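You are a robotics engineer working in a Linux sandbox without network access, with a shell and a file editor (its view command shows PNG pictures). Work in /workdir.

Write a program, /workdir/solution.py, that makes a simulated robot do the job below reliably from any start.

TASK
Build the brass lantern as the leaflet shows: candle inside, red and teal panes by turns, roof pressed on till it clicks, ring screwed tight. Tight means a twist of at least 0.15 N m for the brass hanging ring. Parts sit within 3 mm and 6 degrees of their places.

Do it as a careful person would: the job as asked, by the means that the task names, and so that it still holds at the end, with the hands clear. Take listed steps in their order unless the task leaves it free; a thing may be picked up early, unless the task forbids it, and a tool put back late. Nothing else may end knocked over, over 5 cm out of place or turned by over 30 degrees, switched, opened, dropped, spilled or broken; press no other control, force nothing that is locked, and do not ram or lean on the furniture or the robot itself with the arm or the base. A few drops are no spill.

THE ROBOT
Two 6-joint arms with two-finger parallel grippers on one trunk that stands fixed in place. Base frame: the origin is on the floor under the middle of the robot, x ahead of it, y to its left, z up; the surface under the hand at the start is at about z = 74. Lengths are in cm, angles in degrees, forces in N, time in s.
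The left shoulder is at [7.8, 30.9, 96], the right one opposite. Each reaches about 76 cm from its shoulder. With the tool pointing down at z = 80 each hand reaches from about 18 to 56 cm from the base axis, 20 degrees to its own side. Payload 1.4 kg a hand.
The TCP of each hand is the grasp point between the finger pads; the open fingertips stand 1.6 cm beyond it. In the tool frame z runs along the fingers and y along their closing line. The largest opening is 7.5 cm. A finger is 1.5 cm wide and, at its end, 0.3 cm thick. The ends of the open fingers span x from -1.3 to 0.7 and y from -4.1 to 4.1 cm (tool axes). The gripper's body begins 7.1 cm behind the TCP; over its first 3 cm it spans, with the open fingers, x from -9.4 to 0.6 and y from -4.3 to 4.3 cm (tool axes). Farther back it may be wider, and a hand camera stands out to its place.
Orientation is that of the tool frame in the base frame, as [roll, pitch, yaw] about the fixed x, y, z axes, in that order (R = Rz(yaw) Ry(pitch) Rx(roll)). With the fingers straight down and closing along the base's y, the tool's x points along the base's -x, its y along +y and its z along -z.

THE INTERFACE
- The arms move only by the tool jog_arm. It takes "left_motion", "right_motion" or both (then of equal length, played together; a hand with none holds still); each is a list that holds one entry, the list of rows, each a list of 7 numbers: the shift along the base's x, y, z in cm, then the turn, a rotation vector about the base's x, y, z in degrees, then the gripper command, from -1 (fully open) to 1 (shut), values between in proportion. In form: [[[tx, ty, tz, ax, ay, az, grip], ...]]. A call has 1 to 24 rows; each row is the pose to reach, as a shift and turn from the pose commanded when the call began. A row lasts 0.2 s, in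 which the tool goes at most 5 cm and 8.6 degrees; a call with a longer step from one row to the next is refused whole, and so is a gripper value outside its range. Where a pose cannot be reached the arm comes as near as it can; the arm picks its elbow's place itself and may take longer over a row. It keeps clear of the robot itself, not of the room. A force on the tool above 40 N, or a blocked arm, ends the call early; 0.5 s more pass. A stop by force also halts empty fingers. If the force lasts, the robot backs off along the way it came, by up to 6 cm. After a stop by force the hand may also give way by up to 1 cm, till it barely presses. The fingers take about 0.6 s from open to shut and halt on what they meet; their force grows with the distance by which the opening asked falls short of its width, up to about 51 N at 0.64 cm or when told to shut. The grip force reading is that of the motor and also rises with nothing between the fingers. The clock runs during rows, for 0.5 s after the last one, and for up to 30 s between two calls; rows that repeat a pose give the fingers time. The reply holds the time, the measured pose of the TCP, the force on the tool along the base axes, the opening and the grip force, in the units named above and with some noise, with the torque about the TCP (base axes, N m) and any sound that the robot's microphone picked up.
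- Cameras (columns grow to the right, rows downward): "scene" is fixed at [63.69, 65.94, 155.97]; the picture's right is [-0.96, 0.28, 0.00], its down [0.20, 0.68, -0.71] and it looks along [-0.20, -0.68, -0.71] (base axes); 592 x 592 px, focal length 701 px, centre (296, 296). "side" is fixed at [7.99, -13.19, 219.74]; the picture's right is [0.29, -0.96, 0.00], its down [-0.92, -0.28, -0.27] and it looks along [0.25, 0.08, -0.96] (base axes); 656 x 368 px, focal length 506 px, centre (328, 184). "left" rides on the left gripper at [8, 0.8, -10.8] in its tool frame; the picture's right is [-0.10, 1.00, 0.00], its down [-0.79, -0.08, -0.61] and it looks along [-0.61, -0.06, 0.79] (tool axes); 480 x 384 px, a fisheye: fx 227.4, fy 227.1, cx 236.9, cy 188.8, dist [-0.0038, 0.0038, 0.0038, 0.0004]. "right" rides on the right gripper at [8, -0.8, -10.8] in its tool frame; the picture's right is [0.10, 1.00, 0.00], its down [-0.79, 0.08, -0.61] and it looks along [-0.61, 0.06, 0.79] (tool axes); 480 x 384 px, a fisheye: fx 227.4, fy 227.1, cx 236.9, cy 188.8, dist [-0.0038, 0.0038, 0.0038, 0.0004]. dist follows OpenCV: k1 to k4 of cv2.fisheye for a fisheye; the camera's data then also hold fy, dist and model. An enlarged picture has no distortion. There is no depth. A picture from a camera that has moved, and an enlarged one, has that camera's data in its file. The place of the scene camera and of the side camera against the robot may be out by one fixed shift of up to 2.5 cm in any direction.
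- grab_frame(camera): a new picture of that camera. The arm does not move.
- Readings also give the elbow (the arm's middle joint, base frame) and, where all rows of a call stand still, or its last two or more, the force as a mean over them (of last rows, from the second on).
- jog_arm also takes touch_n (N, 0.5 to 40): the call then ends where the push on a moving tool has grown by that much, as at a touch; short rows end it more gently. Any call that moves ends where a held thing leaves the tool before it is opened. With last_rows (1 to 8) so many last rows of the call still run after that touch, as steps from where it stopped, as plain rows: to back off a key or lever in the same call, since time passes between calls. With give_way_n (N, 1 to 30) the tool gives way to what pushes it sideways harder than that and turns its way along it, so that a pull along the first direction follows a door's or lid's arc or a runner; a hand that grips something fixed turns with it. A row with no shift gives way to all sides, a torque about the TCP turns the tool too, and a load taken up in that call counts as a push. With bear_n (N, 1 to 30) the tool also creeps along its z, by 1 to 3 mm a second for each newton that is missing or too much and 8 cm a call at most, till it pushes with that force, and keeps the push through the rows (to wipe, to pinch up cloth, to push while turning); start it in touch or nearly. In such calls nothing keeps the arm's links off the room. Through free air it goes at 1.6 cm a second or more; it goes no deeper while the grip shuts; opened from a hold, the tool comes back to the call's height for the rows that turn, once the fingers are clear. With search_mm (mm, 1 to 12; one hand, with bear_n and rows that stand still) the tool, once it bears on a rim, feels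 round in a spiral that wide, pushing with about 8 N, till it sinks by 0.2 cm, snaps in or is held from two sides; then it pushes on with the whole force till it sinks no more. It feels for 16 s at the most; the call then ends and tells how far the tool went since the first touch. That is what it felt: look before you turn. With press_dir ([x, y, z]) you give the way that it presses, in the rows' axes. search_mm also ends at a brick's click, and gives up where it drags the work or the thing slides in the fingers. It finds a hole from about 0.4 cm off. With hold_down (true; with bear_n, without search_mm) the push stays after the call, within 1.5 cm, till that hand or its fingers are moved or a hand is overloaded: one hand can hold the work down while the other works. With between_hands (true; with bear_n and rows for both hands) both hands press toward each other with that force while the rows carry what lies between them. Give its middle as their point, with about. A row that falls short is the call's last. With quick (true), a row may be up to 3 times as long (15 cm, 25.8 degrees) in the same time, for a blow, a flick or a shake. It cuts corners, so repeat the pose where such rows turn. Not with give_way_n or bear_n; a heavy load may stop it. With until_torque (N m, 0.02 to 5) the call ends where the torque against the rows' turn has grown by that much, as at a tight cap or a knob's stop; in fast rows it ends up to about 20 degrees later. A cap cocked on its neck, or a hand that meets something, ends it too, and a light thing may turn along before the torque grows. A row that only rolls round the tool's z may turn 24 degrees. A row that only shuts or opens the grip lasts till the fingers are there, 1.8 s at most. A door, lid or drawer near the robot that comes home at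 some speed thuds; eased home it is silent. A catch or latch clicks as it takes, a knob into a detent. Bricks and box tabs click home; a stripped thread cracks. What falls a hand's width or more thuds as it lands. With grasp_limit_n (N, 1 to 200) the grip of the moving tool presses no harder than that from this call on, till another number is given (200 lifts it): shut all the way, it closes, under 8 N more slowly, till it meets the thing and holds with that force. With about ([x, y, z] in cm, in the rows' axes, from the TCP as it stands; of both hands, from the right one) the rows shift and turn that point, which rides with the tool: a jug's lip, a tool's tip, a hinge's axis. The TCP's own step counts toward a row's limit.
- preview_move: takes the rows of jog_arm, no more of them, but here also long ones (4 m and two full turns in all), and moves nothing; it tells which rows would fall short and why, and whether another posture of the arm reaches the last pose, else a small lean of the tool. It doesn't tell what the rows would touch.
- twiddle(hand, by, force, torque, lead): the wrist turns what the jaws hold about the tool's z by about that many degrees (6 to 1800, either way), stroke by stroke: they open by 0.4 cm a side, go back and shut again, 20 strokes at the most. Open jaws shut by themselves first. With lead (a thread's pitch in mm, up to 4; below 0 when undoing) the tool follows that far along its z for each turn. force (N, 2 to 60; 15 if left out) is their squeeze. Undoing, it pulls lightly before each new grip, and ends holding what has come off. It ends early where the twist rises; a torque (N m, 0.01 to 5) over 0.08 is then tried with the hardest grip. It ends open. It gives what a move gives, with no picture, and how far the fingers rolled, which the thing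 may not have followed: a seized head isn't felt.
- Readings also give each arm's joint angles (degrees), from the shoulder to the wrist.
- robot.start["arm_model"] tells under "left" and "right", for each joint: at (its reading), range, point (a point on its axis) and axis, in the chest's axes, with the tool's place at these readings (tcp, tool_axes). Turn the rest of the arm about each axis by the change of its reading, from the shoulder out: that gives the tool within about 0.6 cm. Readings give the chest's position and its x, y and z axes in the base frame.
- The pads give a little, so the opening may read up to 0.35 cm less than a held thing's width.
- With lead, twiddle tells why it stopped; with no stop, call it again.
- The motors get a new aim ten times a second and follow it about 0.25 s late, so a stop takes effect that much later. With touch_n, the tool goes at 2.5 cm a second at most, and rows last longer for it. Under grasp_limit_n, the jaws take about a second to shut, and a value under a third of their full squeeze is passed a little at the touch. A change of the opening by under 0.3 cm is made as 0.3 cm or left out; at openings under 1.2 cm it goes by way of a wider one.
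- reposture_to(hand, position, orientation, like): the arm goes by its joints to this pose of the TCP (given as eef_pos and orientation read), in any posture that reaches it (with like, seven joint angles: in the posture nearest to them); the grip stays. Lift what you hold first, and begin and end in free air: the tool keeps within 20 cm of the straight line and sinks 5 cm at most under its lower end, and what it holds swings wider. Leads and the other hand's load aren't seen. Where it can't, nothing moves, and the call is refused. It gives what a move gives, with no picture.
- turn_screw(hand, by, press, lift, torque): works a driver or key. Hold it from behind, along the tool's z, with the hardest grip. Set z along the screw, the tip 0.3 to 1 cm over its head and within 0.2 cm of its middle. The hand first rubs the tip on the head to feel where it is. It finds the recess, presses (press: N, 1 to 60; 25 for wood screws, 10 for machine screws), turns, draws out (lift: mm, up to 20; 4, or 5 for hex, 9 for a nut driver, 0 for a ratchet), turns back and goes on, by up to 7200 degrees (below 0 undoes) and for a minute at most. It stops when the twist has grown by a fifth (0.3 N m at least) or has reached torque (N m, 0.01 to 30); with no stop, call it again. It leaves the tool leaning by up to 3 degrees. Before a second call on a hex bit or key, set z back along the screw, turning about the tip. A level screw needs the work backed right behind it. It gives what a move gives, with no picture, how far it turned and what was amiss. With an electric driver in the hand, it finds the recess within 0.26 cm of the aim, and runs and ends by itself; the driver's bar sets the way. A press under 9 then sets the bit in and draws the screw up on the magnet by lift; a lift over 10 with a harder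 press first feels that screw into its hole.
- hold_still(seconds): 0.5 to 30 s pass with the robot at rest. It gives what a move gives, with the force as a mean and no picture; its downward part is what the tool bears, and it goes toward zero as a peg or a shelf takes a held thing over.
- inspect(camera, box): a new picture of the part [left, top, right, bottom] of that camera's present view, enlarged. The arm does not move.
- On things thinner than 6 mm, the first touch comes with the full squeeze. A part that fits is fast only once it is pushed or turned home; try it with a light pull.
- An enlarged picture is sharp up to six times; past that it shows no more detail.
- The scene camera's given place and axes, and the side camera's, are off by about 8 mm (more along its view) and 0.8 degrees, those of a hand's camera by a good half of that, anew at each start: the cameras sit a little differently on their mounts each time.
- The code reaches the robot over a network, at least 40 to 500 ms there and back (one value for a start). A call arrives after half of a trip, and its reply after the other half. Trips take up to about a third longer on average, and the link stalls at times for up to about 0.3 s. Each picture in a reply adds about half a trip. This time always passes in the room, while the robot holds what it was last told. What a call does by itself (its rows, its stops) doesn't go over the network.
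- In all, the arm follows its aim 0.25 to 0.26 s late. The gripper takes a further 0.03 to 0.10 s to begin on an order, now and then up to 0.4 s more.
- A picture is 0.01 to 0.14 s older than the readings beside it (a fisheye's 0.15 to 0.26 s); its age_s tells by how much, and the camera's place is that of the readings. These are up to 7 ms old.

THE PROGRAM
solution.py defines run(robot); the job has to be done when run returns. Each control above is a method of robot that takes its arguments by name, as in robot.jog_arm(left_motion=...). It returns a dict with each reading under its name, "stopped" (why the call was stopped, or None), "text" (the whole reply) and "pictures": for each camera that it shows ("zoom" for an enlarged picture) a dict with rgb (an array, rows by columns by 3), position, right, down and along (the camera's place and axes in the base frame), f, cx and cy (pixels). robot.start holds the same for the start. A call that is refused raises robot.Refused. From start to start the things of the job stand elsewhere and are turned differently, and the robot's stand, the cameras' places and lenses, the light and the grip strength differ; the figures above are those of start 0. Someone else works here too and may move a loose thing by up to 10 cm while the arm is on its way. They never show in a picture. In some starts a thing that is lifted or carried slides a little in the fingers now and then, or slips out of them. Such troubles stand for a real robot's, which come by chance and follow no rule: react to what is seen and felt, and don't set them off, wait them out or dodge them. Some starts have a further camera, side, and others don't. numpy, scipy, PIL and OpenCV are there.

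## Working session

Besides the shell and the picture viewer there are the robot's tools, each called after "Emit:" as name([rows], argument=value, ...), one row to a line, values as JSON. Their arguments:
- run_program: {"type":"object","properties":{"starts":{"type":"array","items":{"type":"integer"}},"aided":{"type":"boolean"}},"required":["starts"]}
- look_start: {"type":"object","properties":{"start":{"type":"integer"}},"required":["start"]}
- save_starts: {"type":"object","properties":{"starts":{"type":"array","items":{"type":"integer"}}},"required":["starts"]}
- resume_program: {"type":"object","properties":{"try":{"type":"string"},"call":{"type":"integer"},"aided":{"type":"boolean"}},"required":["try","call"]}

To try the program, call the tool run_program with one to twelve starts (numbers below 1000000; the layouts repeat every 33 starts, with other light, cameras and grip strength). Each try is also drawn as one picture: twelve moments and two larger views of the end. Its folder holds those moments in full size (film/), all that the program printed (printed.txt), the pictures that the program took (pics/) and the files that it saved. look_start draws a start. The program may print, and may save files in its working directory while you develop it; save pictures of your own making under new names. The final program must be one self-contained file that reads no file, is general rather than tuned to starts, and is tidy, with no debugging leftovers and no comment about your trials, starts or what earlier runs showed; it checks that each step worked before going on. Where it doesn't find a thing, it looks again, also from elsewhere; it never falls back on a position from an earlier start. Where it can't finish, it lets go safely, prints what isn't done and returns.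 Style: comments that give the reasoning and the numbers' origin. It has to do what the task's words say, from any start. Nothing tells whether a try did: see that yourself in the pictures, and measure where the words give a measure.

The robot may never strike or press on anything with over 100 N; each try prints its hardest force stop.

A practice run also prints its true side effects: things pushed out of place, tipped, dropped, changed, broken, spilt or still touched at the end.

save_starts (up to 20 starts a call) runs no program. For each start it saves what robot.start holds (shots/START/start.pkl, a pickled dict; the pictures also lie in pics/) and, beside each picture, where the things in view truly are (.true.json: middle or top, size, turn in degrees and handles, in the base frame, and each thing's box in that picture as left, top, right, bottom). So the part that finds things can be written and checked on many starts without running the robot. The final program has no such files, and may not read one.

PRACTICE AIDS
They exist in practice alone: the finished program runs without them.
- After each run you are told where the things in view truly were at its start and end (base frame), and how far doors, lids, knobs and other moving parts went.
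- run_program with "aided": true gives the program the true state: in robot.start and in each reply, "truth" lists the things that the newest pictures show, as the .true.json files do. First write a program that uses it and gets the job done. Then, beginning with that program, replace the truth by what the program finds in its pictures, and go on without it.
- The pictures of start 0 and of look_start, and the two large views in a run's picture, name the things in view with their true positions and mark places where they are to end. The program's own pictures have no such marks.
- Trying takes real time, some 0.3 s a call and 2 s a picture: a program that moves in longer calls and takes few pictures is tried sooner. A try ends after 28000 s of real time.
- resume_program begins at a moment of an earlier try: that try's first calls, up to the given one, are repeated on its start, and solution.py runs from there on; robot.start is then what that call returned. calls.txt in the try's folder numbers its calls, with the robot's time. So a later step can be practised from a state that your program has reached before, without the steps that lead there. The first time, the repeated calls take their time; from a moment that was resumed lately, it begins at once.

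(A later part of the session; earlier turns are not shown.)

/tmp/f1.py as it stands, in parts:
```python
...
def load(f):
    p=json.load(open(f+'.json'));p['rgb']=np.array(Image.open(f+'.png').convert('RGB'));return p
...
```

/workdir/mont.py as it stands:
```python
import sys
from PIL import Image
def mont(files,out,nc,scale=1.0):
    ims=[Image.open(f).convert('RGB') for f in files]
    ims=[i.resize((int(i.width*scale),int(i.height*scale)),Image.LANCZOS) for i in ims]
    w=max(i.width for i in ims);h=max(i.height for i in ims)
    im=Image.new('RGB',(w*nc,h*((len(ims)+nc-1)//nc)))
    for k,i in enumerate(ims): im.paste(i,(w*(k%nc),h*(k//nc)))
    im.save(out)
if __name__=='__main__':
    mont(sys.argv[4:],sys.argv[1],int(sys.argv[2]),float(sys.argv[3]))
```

```bash
cd /workdir && for s in 4 5 11 14 16 17 19; do echo "#### $s"; grep -E "TROUBLE|UNCONFIRMED|\] press|real|!!|tighten|screw" runs/016_start$s/log.txt | cut -c1-130; grep " press [0-9]" runs/016_start$s/log.txt | tail -1;  grep "stroke\|loose" runs/016_start$s/log.txt | tail -2; done; ls runs/016_start7/pics | tail -8
```

```text
#### 4
[308 413s] press left 10.0
[322 437s] !! jog_arm ['heard: snap']
[381 522s] screw left 30.0 76
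[396 552s] !! jog_arm ['stopped in row 6 (left hand): the torque grew by the amount asked; the commanded pose is now the measured 
[397 553s]  tighten 1 [-0.17 -0.1   0.07] [-0.8  0.8  0.7] 0.62 -0.6 0.1
[398 555s]  tighten 2 [-0.13  0.15  0.03] [ 1.7 -1.1  2.8] 0.62 -2.31 0.1
[399 556s]  tighten 3 [0.04 0.01 0.08] [-0.7 -0.5  3.1] 0.62 -3.97 0.1
[400 558s]  tighten 4 [-0.18 -0.24  0.  ] [-1.   2.2  2.6] 0.62 -5.32 0.1
[401 561s] !! jog_arm ['stopped in row 13 (left hand): the torque grew by the amount asked; the commanded pose is now the measured
[402 562s]  tighten 1 [0.13 0.23 0.06] [-1.4  0.9  1.1] 0.62 -0.6 0.1
[403 564s]  tighten 2 [0.15 0.29 0.05] [ 2.3 -0.8  4.1] 0.62 -2.44 0.1
[404 565s]  tighten 3 [-0.02  0.12  0.06] [ 0.3 -0.1  4.4] 0.62 -3.69 0.1
[405 567s]  tighten 4 [-0.05  0.12  0.04] [-0.8 -0.3  3.1] 0.62 -5.08 0.1
[406 568s] !! jog_arm ['stopped in row 3 (left hand): the torque grew by the amount asked; the commanded pose is now the measured 
[407 570s]  tighten 1 [0.05 0.14 0.06] [ 0.3 -0.8  1.3] 0.62 -1.0 0.1
[408 571s]  tighten 2 [0.09 0.17 0.04] [ 0.6 -0.8  1.4] 0.62 -2.14 0.1
[409 572s]  tighten 3 [-0.02  0.12  0.02] [-0.1  0.5  3.8] 0.62 -3.83 0.1
[410 574s]  tighten 4 [-0.05  0.01  0.05] [-0.1  0.7  3.3] 0.62 -5.23 0.1
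[417 593s] !! jog_arm ['stopped in row 12 (left hand): the torque grew by the amount asked; the commanded pose is now the measured
[418 595s]  tighten 1 [-0.13 -0.16  0.01] [-0.8  1.3  0.5] 0.59 -0.75 0.04
[419 596s]  tighten 2 [-0.18 -0.18  0.02] [-1.5  1.5  0.7] 0.59 -2.16 0.04
[420 598s]  tighten 3 [-0.14 -0.3   0.07] [-0.5  0.   4.4] 0.59 -3.41 0.04
[421 599s]  tighten 4 [-0.1  -0.02 -0.01] [-2.6  1.7  2.3] 0.59 -5.17 0.04
[422 603s] !! jog_arm ['stopped in row 16 (left hand): the torque grew by the amount asked; the commanded pose is now the measured
[423 605s]  tighten 1 [0.21 0.34 0.04] [ 1.4 -1.3  1.7] 0.59 -1.04 0.04
[424 606s]  tighten 2 [0.04 0.2  0.1 ] [0.5 0.1 2.6] 0.59 -2.49 0.04
[425 608s]  tighten 3 [0.15 0.34 0.08] [-0.6 -1.   2.3] 0.59 -4.08 0.04
[426 609s]  tighten 4 [0.15 0.23 0.05] [ 1.4 -1.2  3.5] 0.59 -5.57 0.04
[433 626s] !! jog_arm ['stopped in row 10 (left hand): the torque grew by the amount asked; the commanded pose is now the measured
[434 627s]  tighten 1 [-0.1  -0.17  0.02] [ 0.4  0.7 -0.6] 0.59 -0.9 0.04
[435 629s]  tighten 2 [0.02 0.03 0.07] [ 1.1 -0.9  3.5] 0.59 -2.41 0.04
[436 630s]  tighten 3 [-0.03 -0.18  0.  ] [ 0.1 -0.5  2.9] 0.59 -4.02 0.04
[437 632s]  tighten 4 [-0.08  0.05  0.07] [ 0.3 -0.9  3.1] 0.59 -5.38 0.04
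[446 653s] !! jog_arm ['stopped in row 7 (left hand): the torque grew by the amount asked; the commanded pose is now the measured 
[447 655s]  tighten 1 [-0.21 -0.37  0.06] [-4.4  4.4  0.5] 0.59 -0.8 0.03
[448 656s]  tighten 2 [-0.09 -0.06  0.02] [0.9 0.2 2.3] 0.59 -2.58 0.03
[449 658s]  tighten 3 [-0.22 -0.32  0.03] [-5.2  4.7  0.5] 0.59 -3.88 0.03
[450 660s]  tighten 4 [-0.08 -0.08  0.02] [-1.  -0.9  4.8] 0.59 -5.5 0.03
[451 665s] !! jog_arm ['stopped in row 24 (left hand): the torque grew by the amount asked; the commanded pose is now the measured
[452 667s]  tighten 1 [0.29 0.38 0.03] [ 1.7 -1.5  2.2] 0.59 -0.84 0.03
[453 668s]  tighten 2 [0.23 0.34 0.01] [ 0.4 -1.7  1.4] 0.59 -2.29 0.03
[454 670s]  tighten 3 [0.05 0.19 0.07] [ 1.1 -0.2  2.9] 0.59 -3.68 0.03
[455 671s]  tighten 4 [0.03 0.08 0.04] [-0.4  0.6  2.4] 0.59 -5.52 0.03
[456 672s] !! jog_arm ['stopped in row 3 (left hand): the torque grew by the amount asked; the commanded pose is now the measured 
[457 674s]  tighten 1 [0.16 0.29 0.05] [1.2 0.  1. ] 0.59 -0.7 0.03
[458 675s]  tighten 2 [0.15 0.25 0.07] [ 0.1 -1.6  1.2] 0.59 -2.43 0.03
[459 676s]  tighten 3 [0.17 0.25 0.06] [-1.  -0.5  2. ] 0.59 -3.67 0.03
[460 678s]  tighten 4 [0.09 0.2  0.06] [ 0.5 -1.4  2.1] 0.59 -5.21 0.03
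[468 696s] !! jog_arm ['stopped in row 7 (left hand): the torque grew by the amount asked; the commanded pose is now the measured 
[469 697s]  tighten 1 [-0.13  0.21  0.07] [ 1.4 -0.9  2.5] 0.59 -1.17 0.03
[470 698s]  tighten 2 [-0.01  0.14  0.05] [ 2.2 -0.4  3. ] 0.59 -2.98 0.03
[471 700s]  tighten 3 [-0.15 -0.3   0.03] [-1.5  1.5  1.9] 0.59 -3.98 0.03
[472 701s]  tighten 4 [-0.1  -0.15  0.08] [-0.6  0.   4.4] 0.59 -5.8 0.03
[480 723s] !! jog_arm ['stopped in row 8 (left hand): the torque grew by the amount asked; the commanded pose is now the measured 
[481 724s]  tighten 1 [-0.06 -0.14  0.04] [-1.3  1.6 -0.5] 0.59 -0.4 0.03
[482 726s]  tighten 2 [-0.09 -0.13  0.04] [ 1.3 -0.4  3.3] 0.59 -2.06 0.03
[483 727s]  tighten 3 [-0.01 -0.04  0.02] [-0.3  0.   2.2] 0.59 -3.57 0.03
[484 728s]  tighten 4 [-0.04  0.31  0.03] [ 1.6 -0.8  5.3] 0.59 -4.94 0.03
[493 750s]  tighten 1 [0.1  0.1  0.16] [ 0.1 -0.3  1.7] 0.62 -0.16 0.03
[494 752s]  tighten 2 [0.15 0.09 0.23] [ 1.2 -1.2  1.3] 0.62 -1.53 0.03
[495 753s]  tighten 3 [0.15 0.01 0.24] [-0.8 -0.7  2.5] 0.62 -2.43 0.03
[496 754s]  tighten 4 [-0.04  0.02  0.31] [ 0.3 -1.6  4.5] 0.62 -3.85 0.03
[505 768s] real 1523.02 cpu 48.92
[322 437s]  press 24 [ 0.12 -0.04  0.49  0.44  0.56 -0.01] [-1.2  0.6 21.2]
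[486 737s]  loose [-0.3  -0.02  0.03] [-2.2  1.6  0.6]
[492 749s] stroke 76 29.62 0.62 [-0.15  0.01  0.15] [-2.5  1.2  1.1]
#### 5
[320 473s] press right 13.0
[327 482s] !! jog_arm ['heard: snap']
[392 578s] screw right 45.0 70
[400 600s] !! jog_arm ['stopped in row 24 (right hand): the torque grew by the amount asked; the commanded pose is now the measure
[401 602s]  tighten 1 [-0.02 -0.05  0.01] [-0.8 -0.9  0.4] 0.6 -1.18 0.1
[402 603s]  tighten 2 [ 0.   -0.14  0.06] [-1.2 -1.5  1.3] 0.6 -2.65 0.1
[403 605s]  tighten 3 [ 0.02 -0.33  0.11] [-0.8 -0.1  1.9] 0.6 -3.86 0.1
[404 606s]  tighten 4 [-0.03  0.03  0.06] [-0.1 -0.1  3.3] 0.6 -5.54 0.1
[412 627s] !! jog_arm ['stopped in row 24 (right hand): the torque grew by the amount asked; the commanded pose is now the measure
[413 629s]  tighten 1 [ 0.06 -0.02  0.07] [ 1.5 -0.5  1.9] 0.6 -0.97 0.06
[414 630s]  tighten 2 [ 0.01 -0.05  0.05] [-0.7 -0.8  1.5] 0.6 -2.14 0.06
[415 632s]  tighten 3 [ 0.06 -0.15  0.05] [-2.  -1.8  1.4] 0.6 -3.94 0.06
[416 633s]  tighten 4 [ 0.22 -0.36  0.04] [-2.2 -1.5  2.8] 0.6 -5.18 0.06
[423 652s] !! jog_arm ['stopped in row 16 (right hand): the torque grew by the amount asked; the commanded pose is now the measure
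[424 653s]  tighten 1 [ 0.21 -0.17  0.03] [-0.3 -0.8  2.1] 0.6 -0.53 0.03
[425 655s]  tighten 2 [0.04 0.07 0.04] [-0.2 -1.1  1.9] 0.6 -2.43 0.03
[426 656s]  tighten 3 [-0.06  0.02  0.03] [0.6 0.3 5.1] 0.6 -3.56 0.03
[427 658s]  tighten 4 [-0.04  0.02  0.05] [ 0.4 -0.1  4.1] 0.6 -5.39 0.03
[428 660s] !! jog_arm ['stopped in row 8 (right hand): the torque grew by the amount asked; the commanded pose is now the measured
[429 662s]  tighten 1 [ 0.1  -0.02  0.05] [ 0.6 -1.2 -0.2] 0.6 -0.47 0.03
[430 663s]  tighten 2 [ 0.09 -0.11  0.05] [-0.5 -0.7  0.6] 0.6 -2.24 0.03
[431 664s]  tighten 3 [-0.04  0.13  0.05] [0.2 0.9 1.7] 0.6 -3.44 0.03
[432 666s]  tighten 4 [-0.02  0.    0.05] [-0.7 -0.8  2.5] 0.6 -4.91 0.03
[433 668s] !! jog_arm ['stopped in row 4 (right hand): the torque grew by the amount asked; the commanded pose is now the measured
[434 669s]  tighten 1 [-0.17  0.25  0.04] [0.5 0.7 0.2] 0.6 -0.7 0.03
[435 670s]  tighten 2 [ 0.11 -0.18  0.06] [ 0.  -1.5  1.3] 0.6 -2.37 0.03
[436 672s]  tighten 3 [-0.02 -0.06  0.04] [-0.1 -0.8  0.9] 0.6 -3.84 0.03
[437 674s]  tighten 4 [ 0.17 -0.42  0.08] [-1.6 -1.   2.6] 0.6 -5.18 0.03
[438 675s] !! jog_arm ['stopped in row 7 (right hand): the torque grew by the amount asked; the commanded pose is now the measured
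[439 677s]  tighten 1 [-0.13 -0.12  0.09] [-0.6 -3.1 -0.5] 0.6 -0.43 0.03
[440 678s]  tighten 2 [ 0.01 -0.29  0.07] [-0.3 -0.3  0.5] 0.6 -2.18 0.03
[441 680s]  tighten 3 [-0.02  0.12  0.01] [ 0.1 -0.9  4.1] 0.6 -3.46 0.03
[442 682s]  tighten 4 [-0.08  0.15  0.04] [ 0.3 -1.2  2.4] 0.6 -5.27 0.03
[450 702s] !! jog_arm ['stopped in row 24 (right hand): the torque grew by the amount asked; the commanded pose is now the measure
[451 704s]  tighten 1 [ 0.1  -0.17  0.04] [-0.4 -0.7 -0.4] 0.6 -1.27 0.03
[452 705s]  tighten 2 [0.01 0.14 0.07] [-0.5  1.   1.6] 0.6 -2.47 0.03
[453 707s]  tighten 3 [ 0.12 -0.29  0.08] [-1.8 -2.7  1.2] 0.6 -3.82 0.03
[454 708s]  tighten 4 [-0.07  0.21  0.06] [0.2 0.4 4.2] 0.6 -5.52 0.03
[461 726s] !! jog_arm ['stopped in row 14 (right hand): the torque grew by the amount asked; the commanded pose is now the measure
[462 728s]  tighten 1 [ 0.14 -0.17  0.05] [-1.  -1.   1.3] 0.6 -0.43 0.03
[463 730s]  tighten 2 [-0.22  0.07  0.06] [0.7 0.9 3.3] 0.6 -2.02 0.03
[464 731s]  tighten 3 [-0.06  0.1   0.07] [1.1 1.1 4.1] 0.6 -3.56 0.03
[465 732s]  tighten 4 [ 0.31 -0.25  0.05] [-0.9 -1.3  4.1] 0.6 -4.99 0.03
[466 735s] !! jog_arm ['stopped in row 9 (right hand): the torque grew by the amount asked; the commanded pose is now the measured
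[467 736s]  tighten 1 [0.04 0.08 0.05] [-0.7  0.1  1. ] 0.6 -0.47 0.03
[468 738s]  tighten 2 [-0.11  0.19  0.07] [1.1 0.8 2.3] 0.6 -1.67 0.03
[469 740s]  tighten 3 [-0.11  0.12  0.03] [0.2 0.4 1.4] 0.6 -3.14 0.03
[470 741s]  tighten 4 [ 0.09 -0.14  0.04] [0.3 0.  3.3] 0.6 -4.8 0.03
[471 742s] !! jog_arm ['stopped in row 4 (right hand): the torque grew by the amount asked; the commanded pose is now the measured
[472 744s]  tighten 1 [-0.01  0.02  0.01] [-0.7  0.4  1.4] 0.6 -0.5 0.03
[473 746s]  tighten 2 [ 0.01 -0.04  0.06] [-0.4 -0.6  0.8] 0.6 -1.77 0.03
[474 747s]  tighten 3 [ 0.12 -0.34  0.03] [-0.2  0.2  4.7] 0.6 -3.64 0.03
[475 748s]  tighten 4 [ 0.14 -0.39  0.05] [-1.9 -1.6  2.4] 0.6 -5.01 0.03
[476 751s] !! jog_arm ['stopped in row 7 (right hand): the torque grew by the amount asked; the commanded pose is now the measured
[477 752s]  tighten 1 [-0.04 -0.31  0.05] [-1.6 -1.3 -0.3] 0.6 -0.9 0.03
[478 754s]  tighten 2 [0.01 0.09 0.04] [ 0.9 -1.   3.3] 0.6 -2.08 0.03
[479 756s]  tighten 3 [-0.01  0.01  0.01] [-0.9 -0.6  3.4] 0.6 -3.56 0.03
[480 757s]  tighten 4 [-0.07  0.    0.05] [ 0.  -1.5  2.5] 0.6 -5.37 0.03
[481 760s] !! jog_arm ['stopped in row 7 (right hand): the torque grew by the amount asked; the commanded pose is now the measured
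[482 761s]  tighten 1 [-0.11 -0.29  0.04] [-1.3 -1.9 -0.7] 0.6 -1.18 0.03
[483 762s]  tighten 2 [-0.22 -0.05  0.04] [-0.8 -0.6  1.2] 0.6 -2.05 0.03
[484 764s]  tighten 3 [-0.14 -0.24  0.03] [-1.  -1.6  1.6] 0.6 -4.18 0.03
[485 766s]  tighten 4 [-0.05  0.03  0.04] [ 0.  -1.7  3.8] 0.6 -5.73 0.03
[501 804s]  tighten 1 [0.09 0.24 0.37] [ 0.6 -1.3  1.3] 0.62 -0.39 0.03
[512 819s] real 1631.94 cpu 47.08
[327 482s]  press 24 [ 0.18 -0.01  0.39 -0.12  0.69  0.01] [-2.7 -3.1 21.5]
[494 790s]  loose [-0.07 -0.12  0.05] [-0.8 -1.1 -0.1]
[500 802s] stroke 70 40.54 0.62 [0.04 0.27 0.44] [-1.1 -0.8  1.2]
#### 11
[313 410s] press right 22.0
[320 419s] !! jog_arm ['heard: snap']
[383 507s] screw right 55.0 68
[390 519s] !! jog_arm ['stopped in row 4 (right hand): the torque grew by the amount asked; the commanded pose is now the measured
[391 520s]  tighten 1 [-0.02 -0.01  0.02] [ 0.3 -0.8  1.3] 0.61 -0.41 0.1
[392 522s]  tighten 2 [ 0.12 -0.07  0.06] [-1.   0.1  1.4] 0.61 -1.91 0.1
[393 523s]  tighten 3 [ 0.05 -0.09  0.09] [-1.7 -3.1  1.5] 0.61 -3.32 0.1
[394 524s]  tighten 4 [ 0.09 -0.32  0.03] [ 0.4 -0.7  2.7] 0.61 -4.99 0.1
[443 632s] !! jog_arm ['stopped in row 15 (right hand): the torque grew by the amount asked; the commanded pose is now the measure
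[444 633s]  tighten 1 [ 0.18 -0.11  0.06] [0.1 0.7 0.8] 0.61 -0.68 0.03
[445 634s]  tighten 2 [ 0.1  -0.16  0.01] [-0.5 -0.8  1.8] 0.61 -2.34 0.03
[446 636s]  tighten 3 [ 0.1  -0.18  0.05] [-1.  -2.2  5.1] 0.61 -3.83 0.03
[447 637s]  tighten 4 [ 0.24 -0.28  0.01] [-1.  -1.6  3.8] 0.61 -5.49 0.03
[448 639s] !! jog_arm ['stopped in row 7 (right hand): the torque grew by the amount asked; the commanded pose is now the measured
[449 640s]  tighten 1 [-0.11 -0.04  0.04] [0.  0.7 1.5] 0.61 -0.3 0.03
[450 642s]  tighten 2 [ 0.08 -0.11  0.02] [0.5 0.1 1.2] 0.61 -2.01 0.03
[451 643s]  tighten 3 [-0.05  0.07  0.03] [ 0.2 -0.4  3.7] 0.61 -3.7 0.03
[452 644s]  tighten 4 [ 0.12 -0.27  0.04] [-2.3 -1.2  3.8] 0.61 -4.72 0.03
[461 667s] !! jog_arm ['stopped in row 3 (right hand): the torque grew by the amount asked; the commanded pose is now the measured
[462 668s]  tighten 1 [ 0.26 -0.22  0.29] [-1.6 -3.3  0.9] 0.61 -0.4 0.03
[473 682s] real 1359.18 cpu 47.97
[320 419s]  press 24 [ 0.67  0.09  0.72 -0.47  1.17  0.19] [ 0.6 -1.  21.2]
[453 648s]  loose [ 0.   -0.18  0.03] [-2.2 -5.5 -0.4]
[459 660s] stroke 68 45.42 0.61 [-0.09 -0.02 -0.02] [ 1.4 -0.9  2.1]
#### 14
[303 493s] press left 10.0
[317 520s] !! jog_arm ['heard: snap']
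[374 616s] screw left 40.0 74
[390 651s] !! jog_arm ['stopped in row 8 (left hand): the torque grew by the amount asked; the commanded pose is now the measured 
[391 652s]  tighten 1 [-0.1   0.15  0.02] [0.8 0.3 2.2] 0.62 -1.07 0.1
[392 654s]  tighten 2 [-0.15 -0.21  0.04] [-1.4  1.2  2.6] 0.62 -2.37 0.1
[393 656s]  tighten 3 [-0.08  0.    0.02] [-0.4  0.5  2.8] 0.62 -3.91 0.1
[394 658s]  tighten 4 [-0.09 -0.11 -0.01] [-1.1 -0.5  4.6] 0.62 -5.78 0.1
[402 680s] !! jog_arm ['stopped in row 13 (left hand): the torque grew by the amount asked; the commanded pose is now the measured
[403 682s]  tighten 1 [ 0.02 -0.09  0.07] [-2.   0.7  0. ] 0.59 -0.9 0.06
[404 683s]  tighten 2 [-0.02 -0.33  0.  ] [-1.2  0.   0.4] 0.59 -2.28 0.06
[405 685s]  tighten 3 [-0.11 -0.39  0.06] [-2.  -0.1  2.3] 0.59 -3.41 0.06
[406 686s]  tighten 4 [0.   0.06 0.04] [ 0.  -1.7  4.7] 0.59 -4.75 0.06
[430 759s] !! jog_arm ['stopped in row 12 (left hand): the torque grew by the amount asked; the commanded pose is now the measured
[431 760s]  tighten 1 [ 0.05 -0.06 -0.01] [ 1.2 -0.4  1.4] 0.62 -0.6 0.03
[432 762s]  tighten 2 [-0.07 -0.11  0.1 ] [-2.4  2.  -0.6] 0.62 -2.28 0.03
[433 764s]  tighten 3 [-0.15 -0.36  0.07] [-1.5 -0.6  5. ] 0.62 -3.72 0.03
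[434 766s]  tighten 4 [-0.01  0.27  0.06] [ 3.7 -3.2  5.4] 0.62 -4.82 0.03
[443 789s] !! jog_arm ['stopped in row 10 (left hand): the torque grew by the amount asked; the commanded pose is now the measured
[444 791s]  tighten 1 [-0.06  0.27  0.06] [ 1.1 -1.2  1.8] 0.59 -1.01 0.03
[445 793s]  tighten 2 [-0.21 -0.14  0.03] [-0.6  0.3  0.9] 0.59 -2.18 0.03
[446 794s]  tighten 3 [-0.08 -0.42  0.04] [-2.9  1.5  0.3] 0.59 -3.89 0.03
[447 796s]  tighten 4 [-0.18 -0.08  0.02] [-1.1  0.5  4.7] 0.59 -5.43 0.03
[456 822s] !! jog_arm ['stopped in row 18 (left hand): the torque grew by the amount asked; the commanded pose is now the measured
[457 823s]  tighten 1 [-0.13 -0.41  0.01] [-1.9  0.5 -0.6] 0.59 -0.3 0.03
[458 825s]  tighten 2 [ 0.   -0.12  0.13] [-0.6 -0.8  2.3] 0.59 -1.36 0.03
[459 826s]  tighten 3 [0.12 0.07 0.27] [ 0.8 -0.8  3.4] 0.62 -2.12 0.03
[460 828s]  tighten 4 [ 0.04 -0.05  0.45] [-1.2 -0.7  4. ] 0.62 -2.92 0.03
[469 845s] real 1594.42 cpu 47.36
[317 520s]  press 24 [ 0.06 -0.15  0.56  0.49  0.12 -0.  ] [-3.2  1.9 20.5]
[449 804s]  loose [-0.03 -0.04  0.12] [-8.2  1.7 -1.6]
[455 817s] stroke 74 32.17 0.62 [-0.02  0.11  0.11] [ 1.1 -0.3  2.1]
#### 16
[326 428s] press right 10.0
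[332 436s] !! jog_arm ['heard: snap']
[392 521s] screw right 35.0 74
[407 553s] !! jog_arm ['stopped in row 12 (right hand): the torque grew by the amount asked; the commanded pose is now the measure
[408 554s]  tighten 1 [ 0.05 -0.16  0.05] [0.4 0.3 2.9] 0.62 -0.68 0.07
[409 556s]  tighten 2 [-0.14  0.04  0.05] [-0.3 -0.5  1.1] 0.62 -2.27 0.07
[410 557s]  tighten 3 [ 0.14 -0.16  0.05] [-0.5 -0.7  2.1] 0.62 -3.41 0.07
[411 558s]  tighten 4 [ 0.04 -0.13  0.06] [-0.6  0.3  4.8] 0.62 -5.29 0.07
[412 562s] !! jog_arm ['stopped in row 12 (right hand): the torque grew by the amount asked; the commanded pose is now the measure
[413 564s]  tighten 1 [-0.06  0.1   0.04] [1.4 0.3 0.8] 0.62 -0.9 0.07
[414 565s]  tighten 2 [-0.14  0.21  0.05] [1.2 1.2 3.9] 0.62 -1.85 0.07
[415 567s]  tighten 3 [-0.21  0.17  0.03] [ 0.1 -0.5  4.1] 0.62 -3.55 0.07
[416 568s]  tighten 4 [ 0.12 -0.27  0.05] [-2.  -0.9  1.6] 0.62 -5.21 0.07
[417 572s] !! jog_arm ['stopped in row 8 (right hand): the torque grew by the amount asked; the commanded pose is now the measured
[418 573s]  tighten 1 [ 0.07 -0.16  0.05] [-1.1 -1.5  0.5] 0.62 -0.71 0.07
[419 574s]  tighten 2 [-0.1  -0.02  0.06] [-0.6 -0.4  1.9] 0.62 -1.8 0.07
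[420 576s]  tighten 3 [-0.09  0.1   0.03] [ 1.  -0.6  2.6] 0.62 -3.63 0.07
[421 577s]  tighten 4 [-0.08  0.03  0.02] [-0.3 -0.5  3.2] 0.62 -5.25 0.07
[422 578s] !! jog_arm ['stopped in row 3 (right hand): the torque grew by the amount asked; the commanded pose is now the measured
[423 580s]  tighten 1 [-0.2   0.18  0.03] [1.6 0.5 1.5] 0.62 -0.59 0.07
[424 581s]  tighten 2 [-0.12 -0.09  0.06] [ 0.6 -0.8  0.6] 0.62 -2.58 0.07
[425 583s]  tighten 3 [-0.07  0.01  0.02] [ 0.4 -1.1  2. ] 0.62 -3.44 0.07
[426 584s]  tighten 4 [-0.07 -0.27  0.02] [-0.6 -1.3  2. ] 0.62 -5.29 0.07
[449 643s] !! jog_arm ['stopped in row 10 (right hand): the torque grew by the amount asked; the commanded pose is now the measure
[450 644s]  tighten 1 [-0.31  0.03  0.08] [1.1 1.8 2.3] 0.6 -1.03 0.04
[451 646s]  tighten 2 [ 0.25 -0.18  0.06] [ 0.7 -2.   2.3] 0.6 -2.65 0.04
[452 647s]  tighten 3 [ 0.38 -0.23  0.08] [ 0.9 -1.1  0.8] 0.6 -3.99 0.04
[453 648s]  tighten 4 [ 0.02 -0.21  0.08] [ 0.9 -0.6  4.8] 0.6 -5.42 0.04
[454 652s] !! jog_arm ['stopped in row 15 (right hand): the torque grew by the amount asked; the commanded pose is now the measure
[455 653s]  tighten 1 [-0.05  0.16  0.12] [ 1.7 -0.2  2.5] 0.6 -0.8 0.04
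[456 655s]  tighten 2 [-0.13  0.11  0.04] [0.7 0.4 2.4] 0.6 -1.75 0.04
[457 656s]  tighten 3 [-0.02 -0.04  0.04] [-0.5 -0.7  2.5] 0.6 -3.41 0.04
[458 658s]  tighten 4 [-0.11  0.05  0.07] [0.9 0.4 3.2] 0.6 -5.06 0.04
[459 660s] !! jog_arm ['stopped in row 5 (right hand): the torque grew by the amount asked; the commanded pose is now the measured
[460 661s]  tighten 1 [-0.08  0.15  0.01] [-1.6 -1.2  0.3] 0.6 -0.6 0.04
[461 662s]  tighten 2 [-0.14 -0.18  0.07] [ 0.  -0.2  0.5] 0.6 -1.9 0.04
[462 664s]  tighten 3 [-0.19  0.19  0.1 ] [2.4 1.3 3.1] 0.6 -3.51 0.04
[463 665s]  tighten 4 [-0.11 -0.01  0.06] [-0.4 -0.3  3.2] 0.6 -5.08 0.04
[464 666s] !! jog_arm ['stopped in row 3 (right hand): the torque grew by the amount asked; the commanded pose is now the measured
[465 668s]  tighten 1 [-0.09  0.19  0.06] [0.2 0.1 2. ] 0.6 -0.71 0.04
[466 669s]  tighten 2 [-0.08 -0.15  0.03] [ 0.4 -1.1  0.9] 0.6 -2.06 0.04
[467 671s]  tighten 3 [-0.02 -0.32  0.05] [-0.3 -1.3  1.5] 0.6 -3.78 0.04
[468 672s]  tighten 4 [-0.11  0.1   0.06] [0.  1.  4.5] 0.6 -4.89 0.04
[476 691s] !! jog_arm ['stopped in row 7 (right hand): the torque grew by the amount asked; the commanded pose is now the measured
[477 692s]  tighten 1 [-0.04 -0.2   0.02] [0.3 0.1 1. ] 0.62 -0.73 0.04
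[478 694s]  tighten 2 [ 0.11 -0.12  0.04] [ 0.  -1.1  1.6] 0.62 -2.11 0.04
[479 695s]  tighten 3 [ 0.07 -0.13  0.04] [0.2 0.3 4.6] 0.62 -3.78 0.04
[480 697s]  tighten 4 [-0.05  0.05  0.05] [0.7 0.8 4.1] 0.62 -5.52 0.04
[481 701s] !! jog_arm ['stopped in row 15 (right hand): the torque grew by the amount asked; the commanded pose is now the measure
[482 703s]  tighten 1 [-0.12  0.05  0.05] [-0.6  0.3  1. ] 0.62 -0.8 0.04
[483 704s]  tighten 2 [-0.05  0.14  0.07] [1.2 0.8 3.3] 0.62 -1.8 0.04
[484 706s]  tighten 3 [-0.03  0.08  0.05] [0.2 0.6 3.4] 0.62 -3.4 0.04
[485 707s]  tighten 4 [-0.13  0.    0.06] [-0.1 -0.2  4.5] 0.62 -5.15 0.04
[493 732s] !! jog_arm ['stopped in row 4 (right hand): the torque grew by the amount asked; the commanded pose is now the measured
[494 733s]  tighten 1 [0.09 0.1  0.19] [ 0.4 -0.2  1.4] 0.6 -0.52 0.04
[495 734s]  tighten 2 [0.12 0.03 0.31] [ 0.6 -1.6  1.8] 0.6 -1.23 0.04
[505 746s] real 1460.63 cpu 48.56
[332 436s]  press 24 [ 0.1   0.08  0.41 -0.39  0.21  0.  ] [-1.5 -1.1 23. ]
[486 712s]  loose [-0.24  0.06  0.06] [-0.1 -0.6  0.7]
[491 723s] stroke 74 32.99 0.57 [-0.01 -0.08  0.02] [-2.4 -1.2 -0.2]
#### 17
[288 389s] TROUBLE the roof isn't where it was
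[329 437s] press left 10.0
[343 461s] !! jog_arm ['heard: snap']
[400 546s] screw left 25.0 78
[423 597s] !! jog_arm ['stopped in row 17 (left hand): the torque grew by the amount asked; the commanded pose is now the measured
[424 598s]  tighten 1 [-0.16 -0.3   0.02] [0.8 0.3 1.1] 0.6 -0.72 0.06
[425 600s]  tighten 2 [0.02 0.03 0.02] [ 0.7 -1.7  2.5] 0.6 -2.36 0.06
[426 601s]  tighten 3 [-0.09 -0.01  0.02] [0.2 0.2 4.6] 0.6 -3.56 0.06
[427 603s]  tighten 4 [-0.18 -0.16  0.04] [-2.2  1.2  4.4] 0.6 -5.06 0.06
[441 646s] !! jog_arm ['stopped in row 4 (left hand): the torque grew by the amount asked; the commanded pose is now the measured 
[442 647s]  tighten 1 [-0.19 -0.17  0.04] [ 0.3 -0.4  1.7] 0.6 -0.56 0.05
[443 649s]  tighten 2 [-0.09  0.05  0.04] [ 1.1 -1.4  4.1] 0.6 -2.01 0.05
[444 650s]  tighten 3 [-0.06 -0.15  0.03] [-0.9 -0.4  3.5] 0.6 -3.58 0.05
[445 652s]  tighten 4 [-0.03 -0.18  0.05] [-0.5 -1.3  4.4] 0.6 -5.19 0.05
[468 724s] !! jog_arm ['stopped in row 12 (left hand): the torque grew by the amount asked; the commanded pose is now the measured
[469 725s]  tighten 1 [-0.12 -0.3   0.08] [-0.7 -0.5  1.2] 0.6 -1.07 0.04
[470 727s]  tighten 2 [-0.07 -0.23  0.  ] [-1.8 -0.2  0.7] 0.6 -2.57 0.04
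[471 728s]  tighten 3 [-0.06  0.13 -0.02] [ 1.5 -0.7  4. ] 0.6 -4.06 0.04
[472 730s]  tighten 4 [-0.16 -0.41  0.06] [-2.  -0.7  2.9] 0.6 -5.53 0.04
[474 738s] !! jog_arm ['stopped in row 3 (left hand): the torque grew by the amount asked; the commanded pose is now the measured 
[475 739s]  tighten 1 [-0.11 -0.26  0.23] [-1.5  0.7  0.2] 0.62 -0.38 0.04
[476 740s]  tighten 2 [-0.07 -0.14  0.36] [-3.  -0.2  0.9] 0.62 -1.08 0.04
[486 757s] real 1494.91 cpu 52.31
[343 461s]  press 24 [ 0.12  0.07  0.33 -0.19  0.19  0.1 ] [-1.3  0.8 22.6]
[461 708s]  loose [0.1  0.2  0.03] [ 1.3 -0.5  0.9]
[467 720s] stroke 78 24.21 0.6 [-0.12  0.02 -0.03] [-0.5  1.3  0.7]
#### 19
[318 458s] press left 10.0
[332 482s] !! jog_arm ['heard: snap']
[395 576s] screw left 45.0 74
[416 622s] !! jog_arm ['stopped in row 13 (left hand): the torque grew by the amount asked; the commanded pose is now the measured
[417 623s]  tighten 1 [-0.13 -0.31  0.04] [-1.2  0.2  1. ] 0.59 -0.29 0.05
[418 625s]  tighten 2 [-0.15 -0.07  0.01] [0.2 0.9 2.5] 0.59 -1.97 0.05
[419 626s]  tighten 3 [-0.04 -0.03  0.07] [ 1.  -0.8  3.5] 0.59 -3.86 0.05
[420 628s]  tighten 4 [-0.17 -0.09  0.02] [-0.6 -0.4  5.4] 0.59 -4.95 0.05
[460 741s] !! jog_arm ['stopped in row 3 (left hand): the torque grew by the amount asked; the commanded pose is now the measured 
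[461 742s]  tighten 1 [0.   0.08 0.02] [-3.3  1.2  0.8] 0.6 -0.3 0.04
[462 744s]  tighten 2 [0.11 0.12 0.1 ] [-1.2 -1.1  1.8] 0.6 -1.21 0.04
[463 745s]  tighten 3 [ 0.03 -0.04  0.22] [-1.6 -1.1  1.7] 0.6 -2.08 0.04
[464 747s]  tighten 4 [-0.22 -0.33  0.4 ] [-2.2 -0.2  3. ] 0.6 -3.46 0.04
[473 762s] real 1393.92 cpu 50.16
[332 482s]  press 24 [ 0.14 -0.    0.52 -0.36  0.4   0.2 ] [ 0.1 -1.5 21.9]
[453 723s]  loose [-0.11  0.03  0.04] [-5.9  0.4  0. ]
[458 734s] stroke 74 32.14 0.6 [-0.22 -0.25 -0.07] [-4.9  7.2  0. ]
370_scene.json
370_scene.png
371_right.json
371_right.png
372_left.json
372_left.png
373_side.json
373_side.png
```

```bash
cd /workdir && cat > dev/calls.py <<'E'
import pickle,sys,numpy as np
np.set_printoptions(precision=1,suppress=True,linewidth=200)
st,rec=pickle.load(open('/workdir/runs/%s/rec.pkl'%sys.argv[1],'rb'))
for i in range(int(sys.argv[2]),int(sys.argv[3])+1):
    k,kw,o=rec[i-1]
    if k!='jog_arm': continue
    h='left' if 'left_motion' in kw else 'right'
    print(i,h,len(kw[h+'_motion'][0]),np.array(o[h+'_eef_pos']),np.array(o[h+'_joint angles'])[[0,1,3,4,5,6]],np.array(o[h+'_force']),o[h+'_opening'],(o['stopped'] or '')[:70])
E
python3 dev/calls.py 016_start3 384 402; python3 dev/calls.py 016_start15 541 555;  python3 dev/calls.py 016_start3 483 489; ls runs/016_start3/film; sed -n '390,398p' runs/016_start3/calls.txt
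```

```text
384 right 2 [48.9  4.4 99.9] [ 24.7  52.5  39.4  65.8  25.  -73.2] [2.8 0.9 0.6] 6.46 
385 right 2 [ 48.9   4.4 100.2] [ 24.8  52.   39.5  65.7  25.4 -73.2] [4.8 0.8 1.2] 6.46 
386 right 3 [ 49.    4.3 100.3] [ 24.7  52.1  39.1  66.1  25.6 -73.4] [3.1 0.7 1.1] 0.61 
387 right 24 [ 47.3   4.6 101. ] [ 48.1  19.2  99.6  -3.6 121.1  15.2] [-2.3 -3.5  0.3] 0.61 
388 right 11 [47.4  4.9 99.7] [ 53.9  55.8  31.5  74.7 152.7  73. ] [-0.9  1.9  0.8] 0.61 
389 right 2 [47.3  4.9 99.8] [ 53.9  55.   33.   73.7 152.7  72.9] [0.9 1.  0.8] 0.61 
390 right 1 [47.2  4.9 99.6] [ 54.   54.7  33.7  73.5 152.7  72.9] [1.1 0.  1.5] 6.58 
391 right 20 [ 48.6   4.3 101. ] [ 24.9  49.2  43.2  63.3  25.6 -72.9] [-8.  -1.1 -1.3] 6.58 
394 right 2 [ 50.    4.8 101. ] [ 24.7  57.6  27.5  71.   25.2 -74. ] [-7.2 -1.  -2.6] 6.58 
395 right 2 [ 50.5   5.1 100.7] [ 24.8  57.7  28.4  68.1  25.3 -72.9] [-6.7 -0.8 -3.2] 6.58 
396 right 2 [49.9  5.1 99.5] [ 25.   58.1  29.9  69.1  25.2 -73. ] [-1.6  1.2 -3.4] 6.58 
397 right 2 [50.8  5.3 99.1] [ 24.8  57.6  32.2  64.8  25.3 -73.1] [7.8 1.7 1.7] 6.58 stopped in row 2 (right hand): the force on the tool passed its limit 
398 right 3 [50.3  4.9 99.4] [ 24.6  57.5  31.5  67.5  25.2 -73.5] [-20.   -4.1  -7.5] 6.58 
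400 left 10 [ 32.5  30.1 105.2] [  0.4 -11.9  99.2  68.8  90.6  -0.9] [-0.2  0.1 -0.9] 6.3 
401 right 3 [50.5  5.1 97.9] [ 24.8  58.6  32.4  66.   25.6 -73.3] [5.8 1.5 1. ] 6.58 stopped in row 2 (right hand): the force on the tool passed its limit 
402 right 3 [50.4  5.  98.6] [ 24.7  58.9  30.2  68.3  25.6 -73.5] [-8.2 -1.9 -4.5] 6.58 
541 right 15 [49.4  2.  98.8] [ 48.7  52.5  36.9  72.3 146.3  76.7] [-3.5 -7.4 -0.6] 0.62 
542 right 2 [49.4  2.  98.9] [ 48.6  51.   39.7  70.1 146.3  75.9] [1.7 1.6 2.4] 0.62 
543 right 1 [49.3  2.1 98.7] [ 48.7  51.   40.1  70.  146.1  76. ] [-2.2 -1.5  0. ] 6.6 
544 right 20 [ 50.1   1.  101.1] [ 21.5  50.9  37.7  70.1  28.3 -71.5] [-8.9 -1.4 -2.3] 6.6 
546 right 2 [ 52.9   2.  101.3] [ 21.4  59.8  21.7  71.8  28.1 -70.8] [-11.8  -2.3  -4.5] 6.6 
547 right 2 [53.  2. 98.] [ 21.4  60.1  28.1  68.1  28.1 -70.1] [-33.3  -5.  -15.4] 6.6 
548 right 2 [52.9  2.  97.8] [ 21.4  59.6  29.5  67.6  28.3 -70.3] [7.1 2.3 1.9] 6.6 
549 right 2 [ 52.6   1.8 100.2] [ 21.3  55.5  32.3  66.2  28.4 -70.3] [2.7 0.4 1.8] 6.6 
550 right 2 [52.7  2.  99.2] [ 21.4  57.   32.   65.8  27.9 -69.9] [-7.1 -2.4 -1.3] 6.6 
551 right 3 [51.2  1.9 98.4] [ 21.6  57.2  32.8  69.3  26.9 -69. ] [ 0.5 -0.1  2.3] 2.02 
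552 right 24 [56.1  2.7 99. ] [ 39.6  30.8  92.5 -15.  116.5  10.6] [ 2.1 -4.4  2.9] 1.98 
553 right 12 [ 56.5   3.7 100.7] [ 46.   64.7  17.5  60.2 152.5  66.7] [ 2.5 -2.5 10.4] 1.98 
554 right 3 [56.5  3.2 98.9] [ 45.9  66.9  17.   61.4 153.9  66.3] [ 2.7 -1.1  5.4] 1.98 
555 right 1 [55.   4.  95.2] [ 46.6  67.6  20.   63.9 149.5  66.2] [-3.4 -3.8  0.5] 7.5 
483 left 24 [49.6  3.  98. ] [ 19.7  50.3  40.5  78.2  36.8 -81.1] [-6.   0.4  0.4] 0.62 
484 left 1 [49.7  3.  98. ] [ 19.7  50.2  40.5  78.2  36.8 -81.1] [-1.4  0.   0.3] 0.62 
485 left 4 [50.   3.1 98. ] [ 19.5  53.8  33.8  82.6  36.7 -82.1] [-15.8   4.7  -0.2] 0.62 
486 left 4 [51.2  2.4 98.1] [ 19.7  56.4  29.1  81.6  36.4 -80.4] [-13.1   1.7  -0.4] 0.64 
487 left 5 [53.9  1.1 98.4] [ 19.6  62.4  18.6  79.7  35.2 -81.4] [-6.8  1.1  0.9] 0.94 
488 left 8 [54.2  1.  98.3] [ 19.6  62.5  18.8  79.1  34.9 -82.8] [-6.2  1.4  3.2] 1.02 
489 left 2 [53.5  1.1 96.5] [ 19.5  67.2  13.2  82.9  34.3 -78. ] [0.  0.  0.2] 0.86 
00_0s.png
01_27s.png
02_57s.png
03_90s.png
04_130s.png
05_190s.png
06_235s.png
07_337s.png
08_463s.png
09_606s.png
10_673s.png
11_783s.png
390 529.8 s jog_arm
391 534.5 s jog_arm
392 534.6 s inspect
393 535.0 s inspect
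394 536.5 s jog_arm
395 537.6 s jog_arm
396 538.6 s jog_arm
397 539.7 s jog_arm
398 540.9 s jog_arm
```

View /workdir/runs/016_start3/film.png

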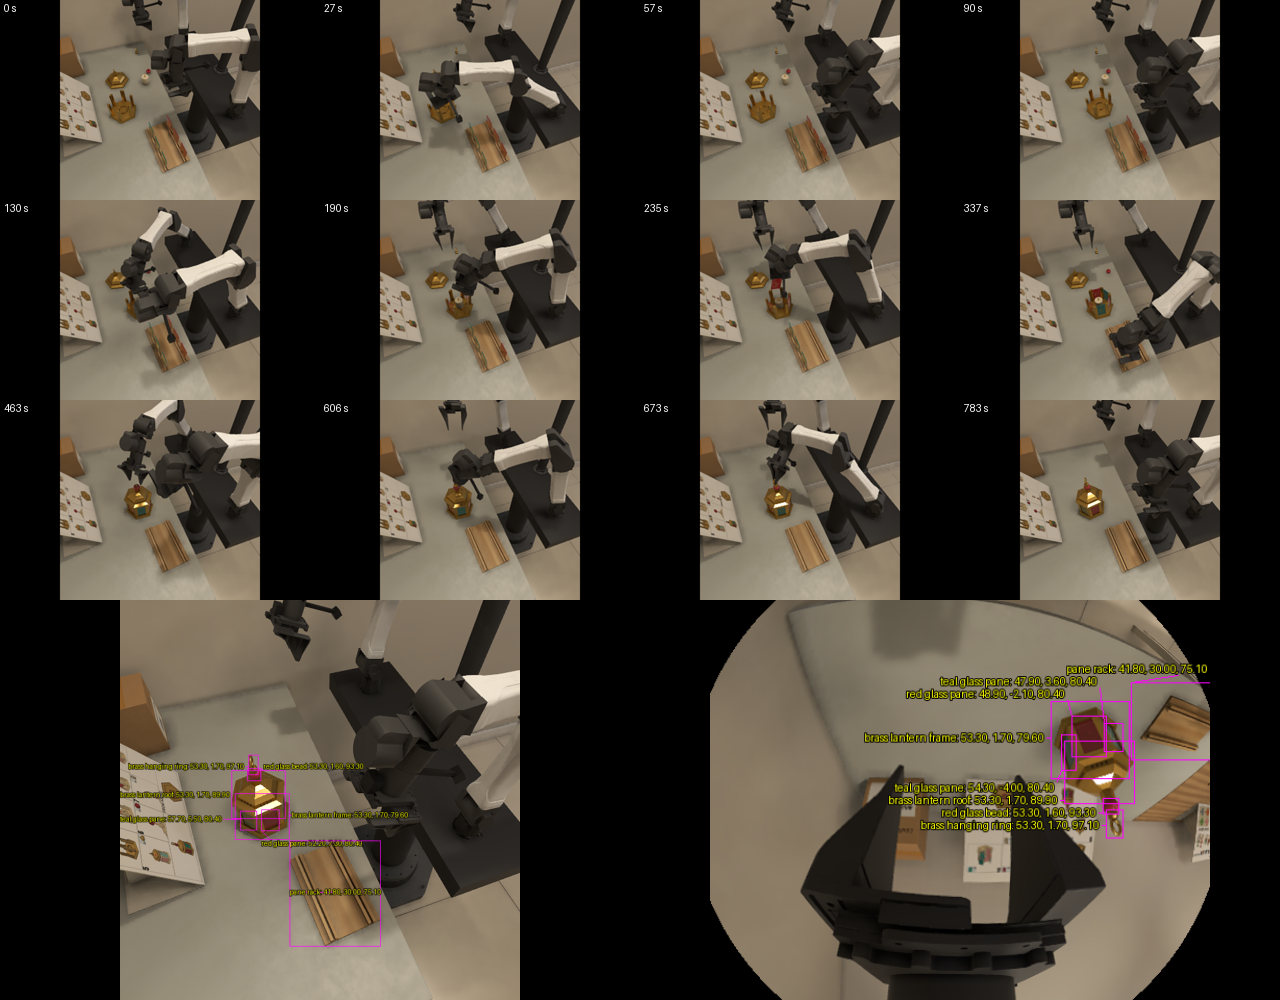

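```bash
cd /workdir && python3 mont.py /tmp/m.png 4 0.85 $(ls runs/016_start10/pics/*.png | tail -4) $(ls runs/016_start7/pics/*.png | tail -4); python3 mont.py /tmp/m2.png 3 0.5 runs/016_start7/fit/0316.jpg runs/016_start7/fit/0321.jpg runs/016_start6/fit/0276.jpg; python3 dev/calls.py 016_start7 317 326; python3 dev/calls.py 016_start10 260 266; python3 dev/calls.py 016_start6 274 279
```

```text
317 right 11 [ 56.2 -15.6  81.6] [ 14.9  45.7  81.   23.8  83.  -13.1] [-0.1 -0.3 -0.1] 6.05 
318 right 2 [ 56.2 -15.7  81.3] [ 14.9  46.1  80.8  23.9  83.2 -13.1] [-2.2 -0.8  0. ] 6.05 
319 right 3 [ 56.2 -15.7  81.2] [ 14.8  46.3  80.6  24.   83.1 -13. ] [-1.2 -0.3  0.2] 2.57 
320 right 8 [ 55.4 -15.8  83.5] [ 14.9  44.6  77.2  31.8  83.1 -13. ] [ 4.5  0.6 -0.3] 2.52 
322 right 4 [ 55.4 -15.9  85.5] [ 14.8  43.1  75.3  35.   83.2 -13. ] [ 1.1  0.6 -2.7] 2.52 
324 right 20 [51.1 -3.6 96.5] [ 29.1  46.   44.8  63.3  82.1 -15.6] [ 0.  -0.7 -0.4] 0.0 stopped in row 12 (right hand): the held thing left the tool; the comm
326 right 21 [ 32.3 -29.8 105. ] [  0.4 -10.4  98.1  70.5  89.7  -0.8] [1.2 0.8 1. ] 0.0 
260 left 3 [60.4 25.6 83.1] [  2.1  49.3  71.3  29.5  76.4 -20.3] [1.3 0.  1.4] 5.32 
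261 left 8 [60.  25.6 86.1] [  2.2  47.6  67.   36.6  76.4 -20.3] [-0.2 -0.7 -1. ] 5.32 
263 left 3 [60.  25.5 87.2] [  2.2  47.   65.4  38.7  76.4 -20.3] [ 0.  -0.5 -1.1] 5.32 
265 left 24 [58.8 16.4 90.4] [ 13.5  45.9  60.1  44.1  82.6 -16.9] [-1.6  0.  -1.1] 0.42 stopped in row 8 (left hand): the held thing left the tool; the comman
274 right 3 [ 53.  -11.2  81.9] [ 24.6  38.7  95.3  11.2 103.6  19.6] [ 0.8 -0.2  2.4] 2.56 
275 right 8 [ 52.2 -11.6  84.2] [ 24.6  36.1  92.7  19.  103.7  19.6] [ 0.1  0.5 -2.7] 2.56 
278 right 24 [ 52.  -11.1  89.2] [ 25.1  32.6  86.   29.6 103.1  18.6] [-0.6 -0.6 -0.3] 0.0 stopped in row 6 (right hand): the held thing left the tool; the comma
```

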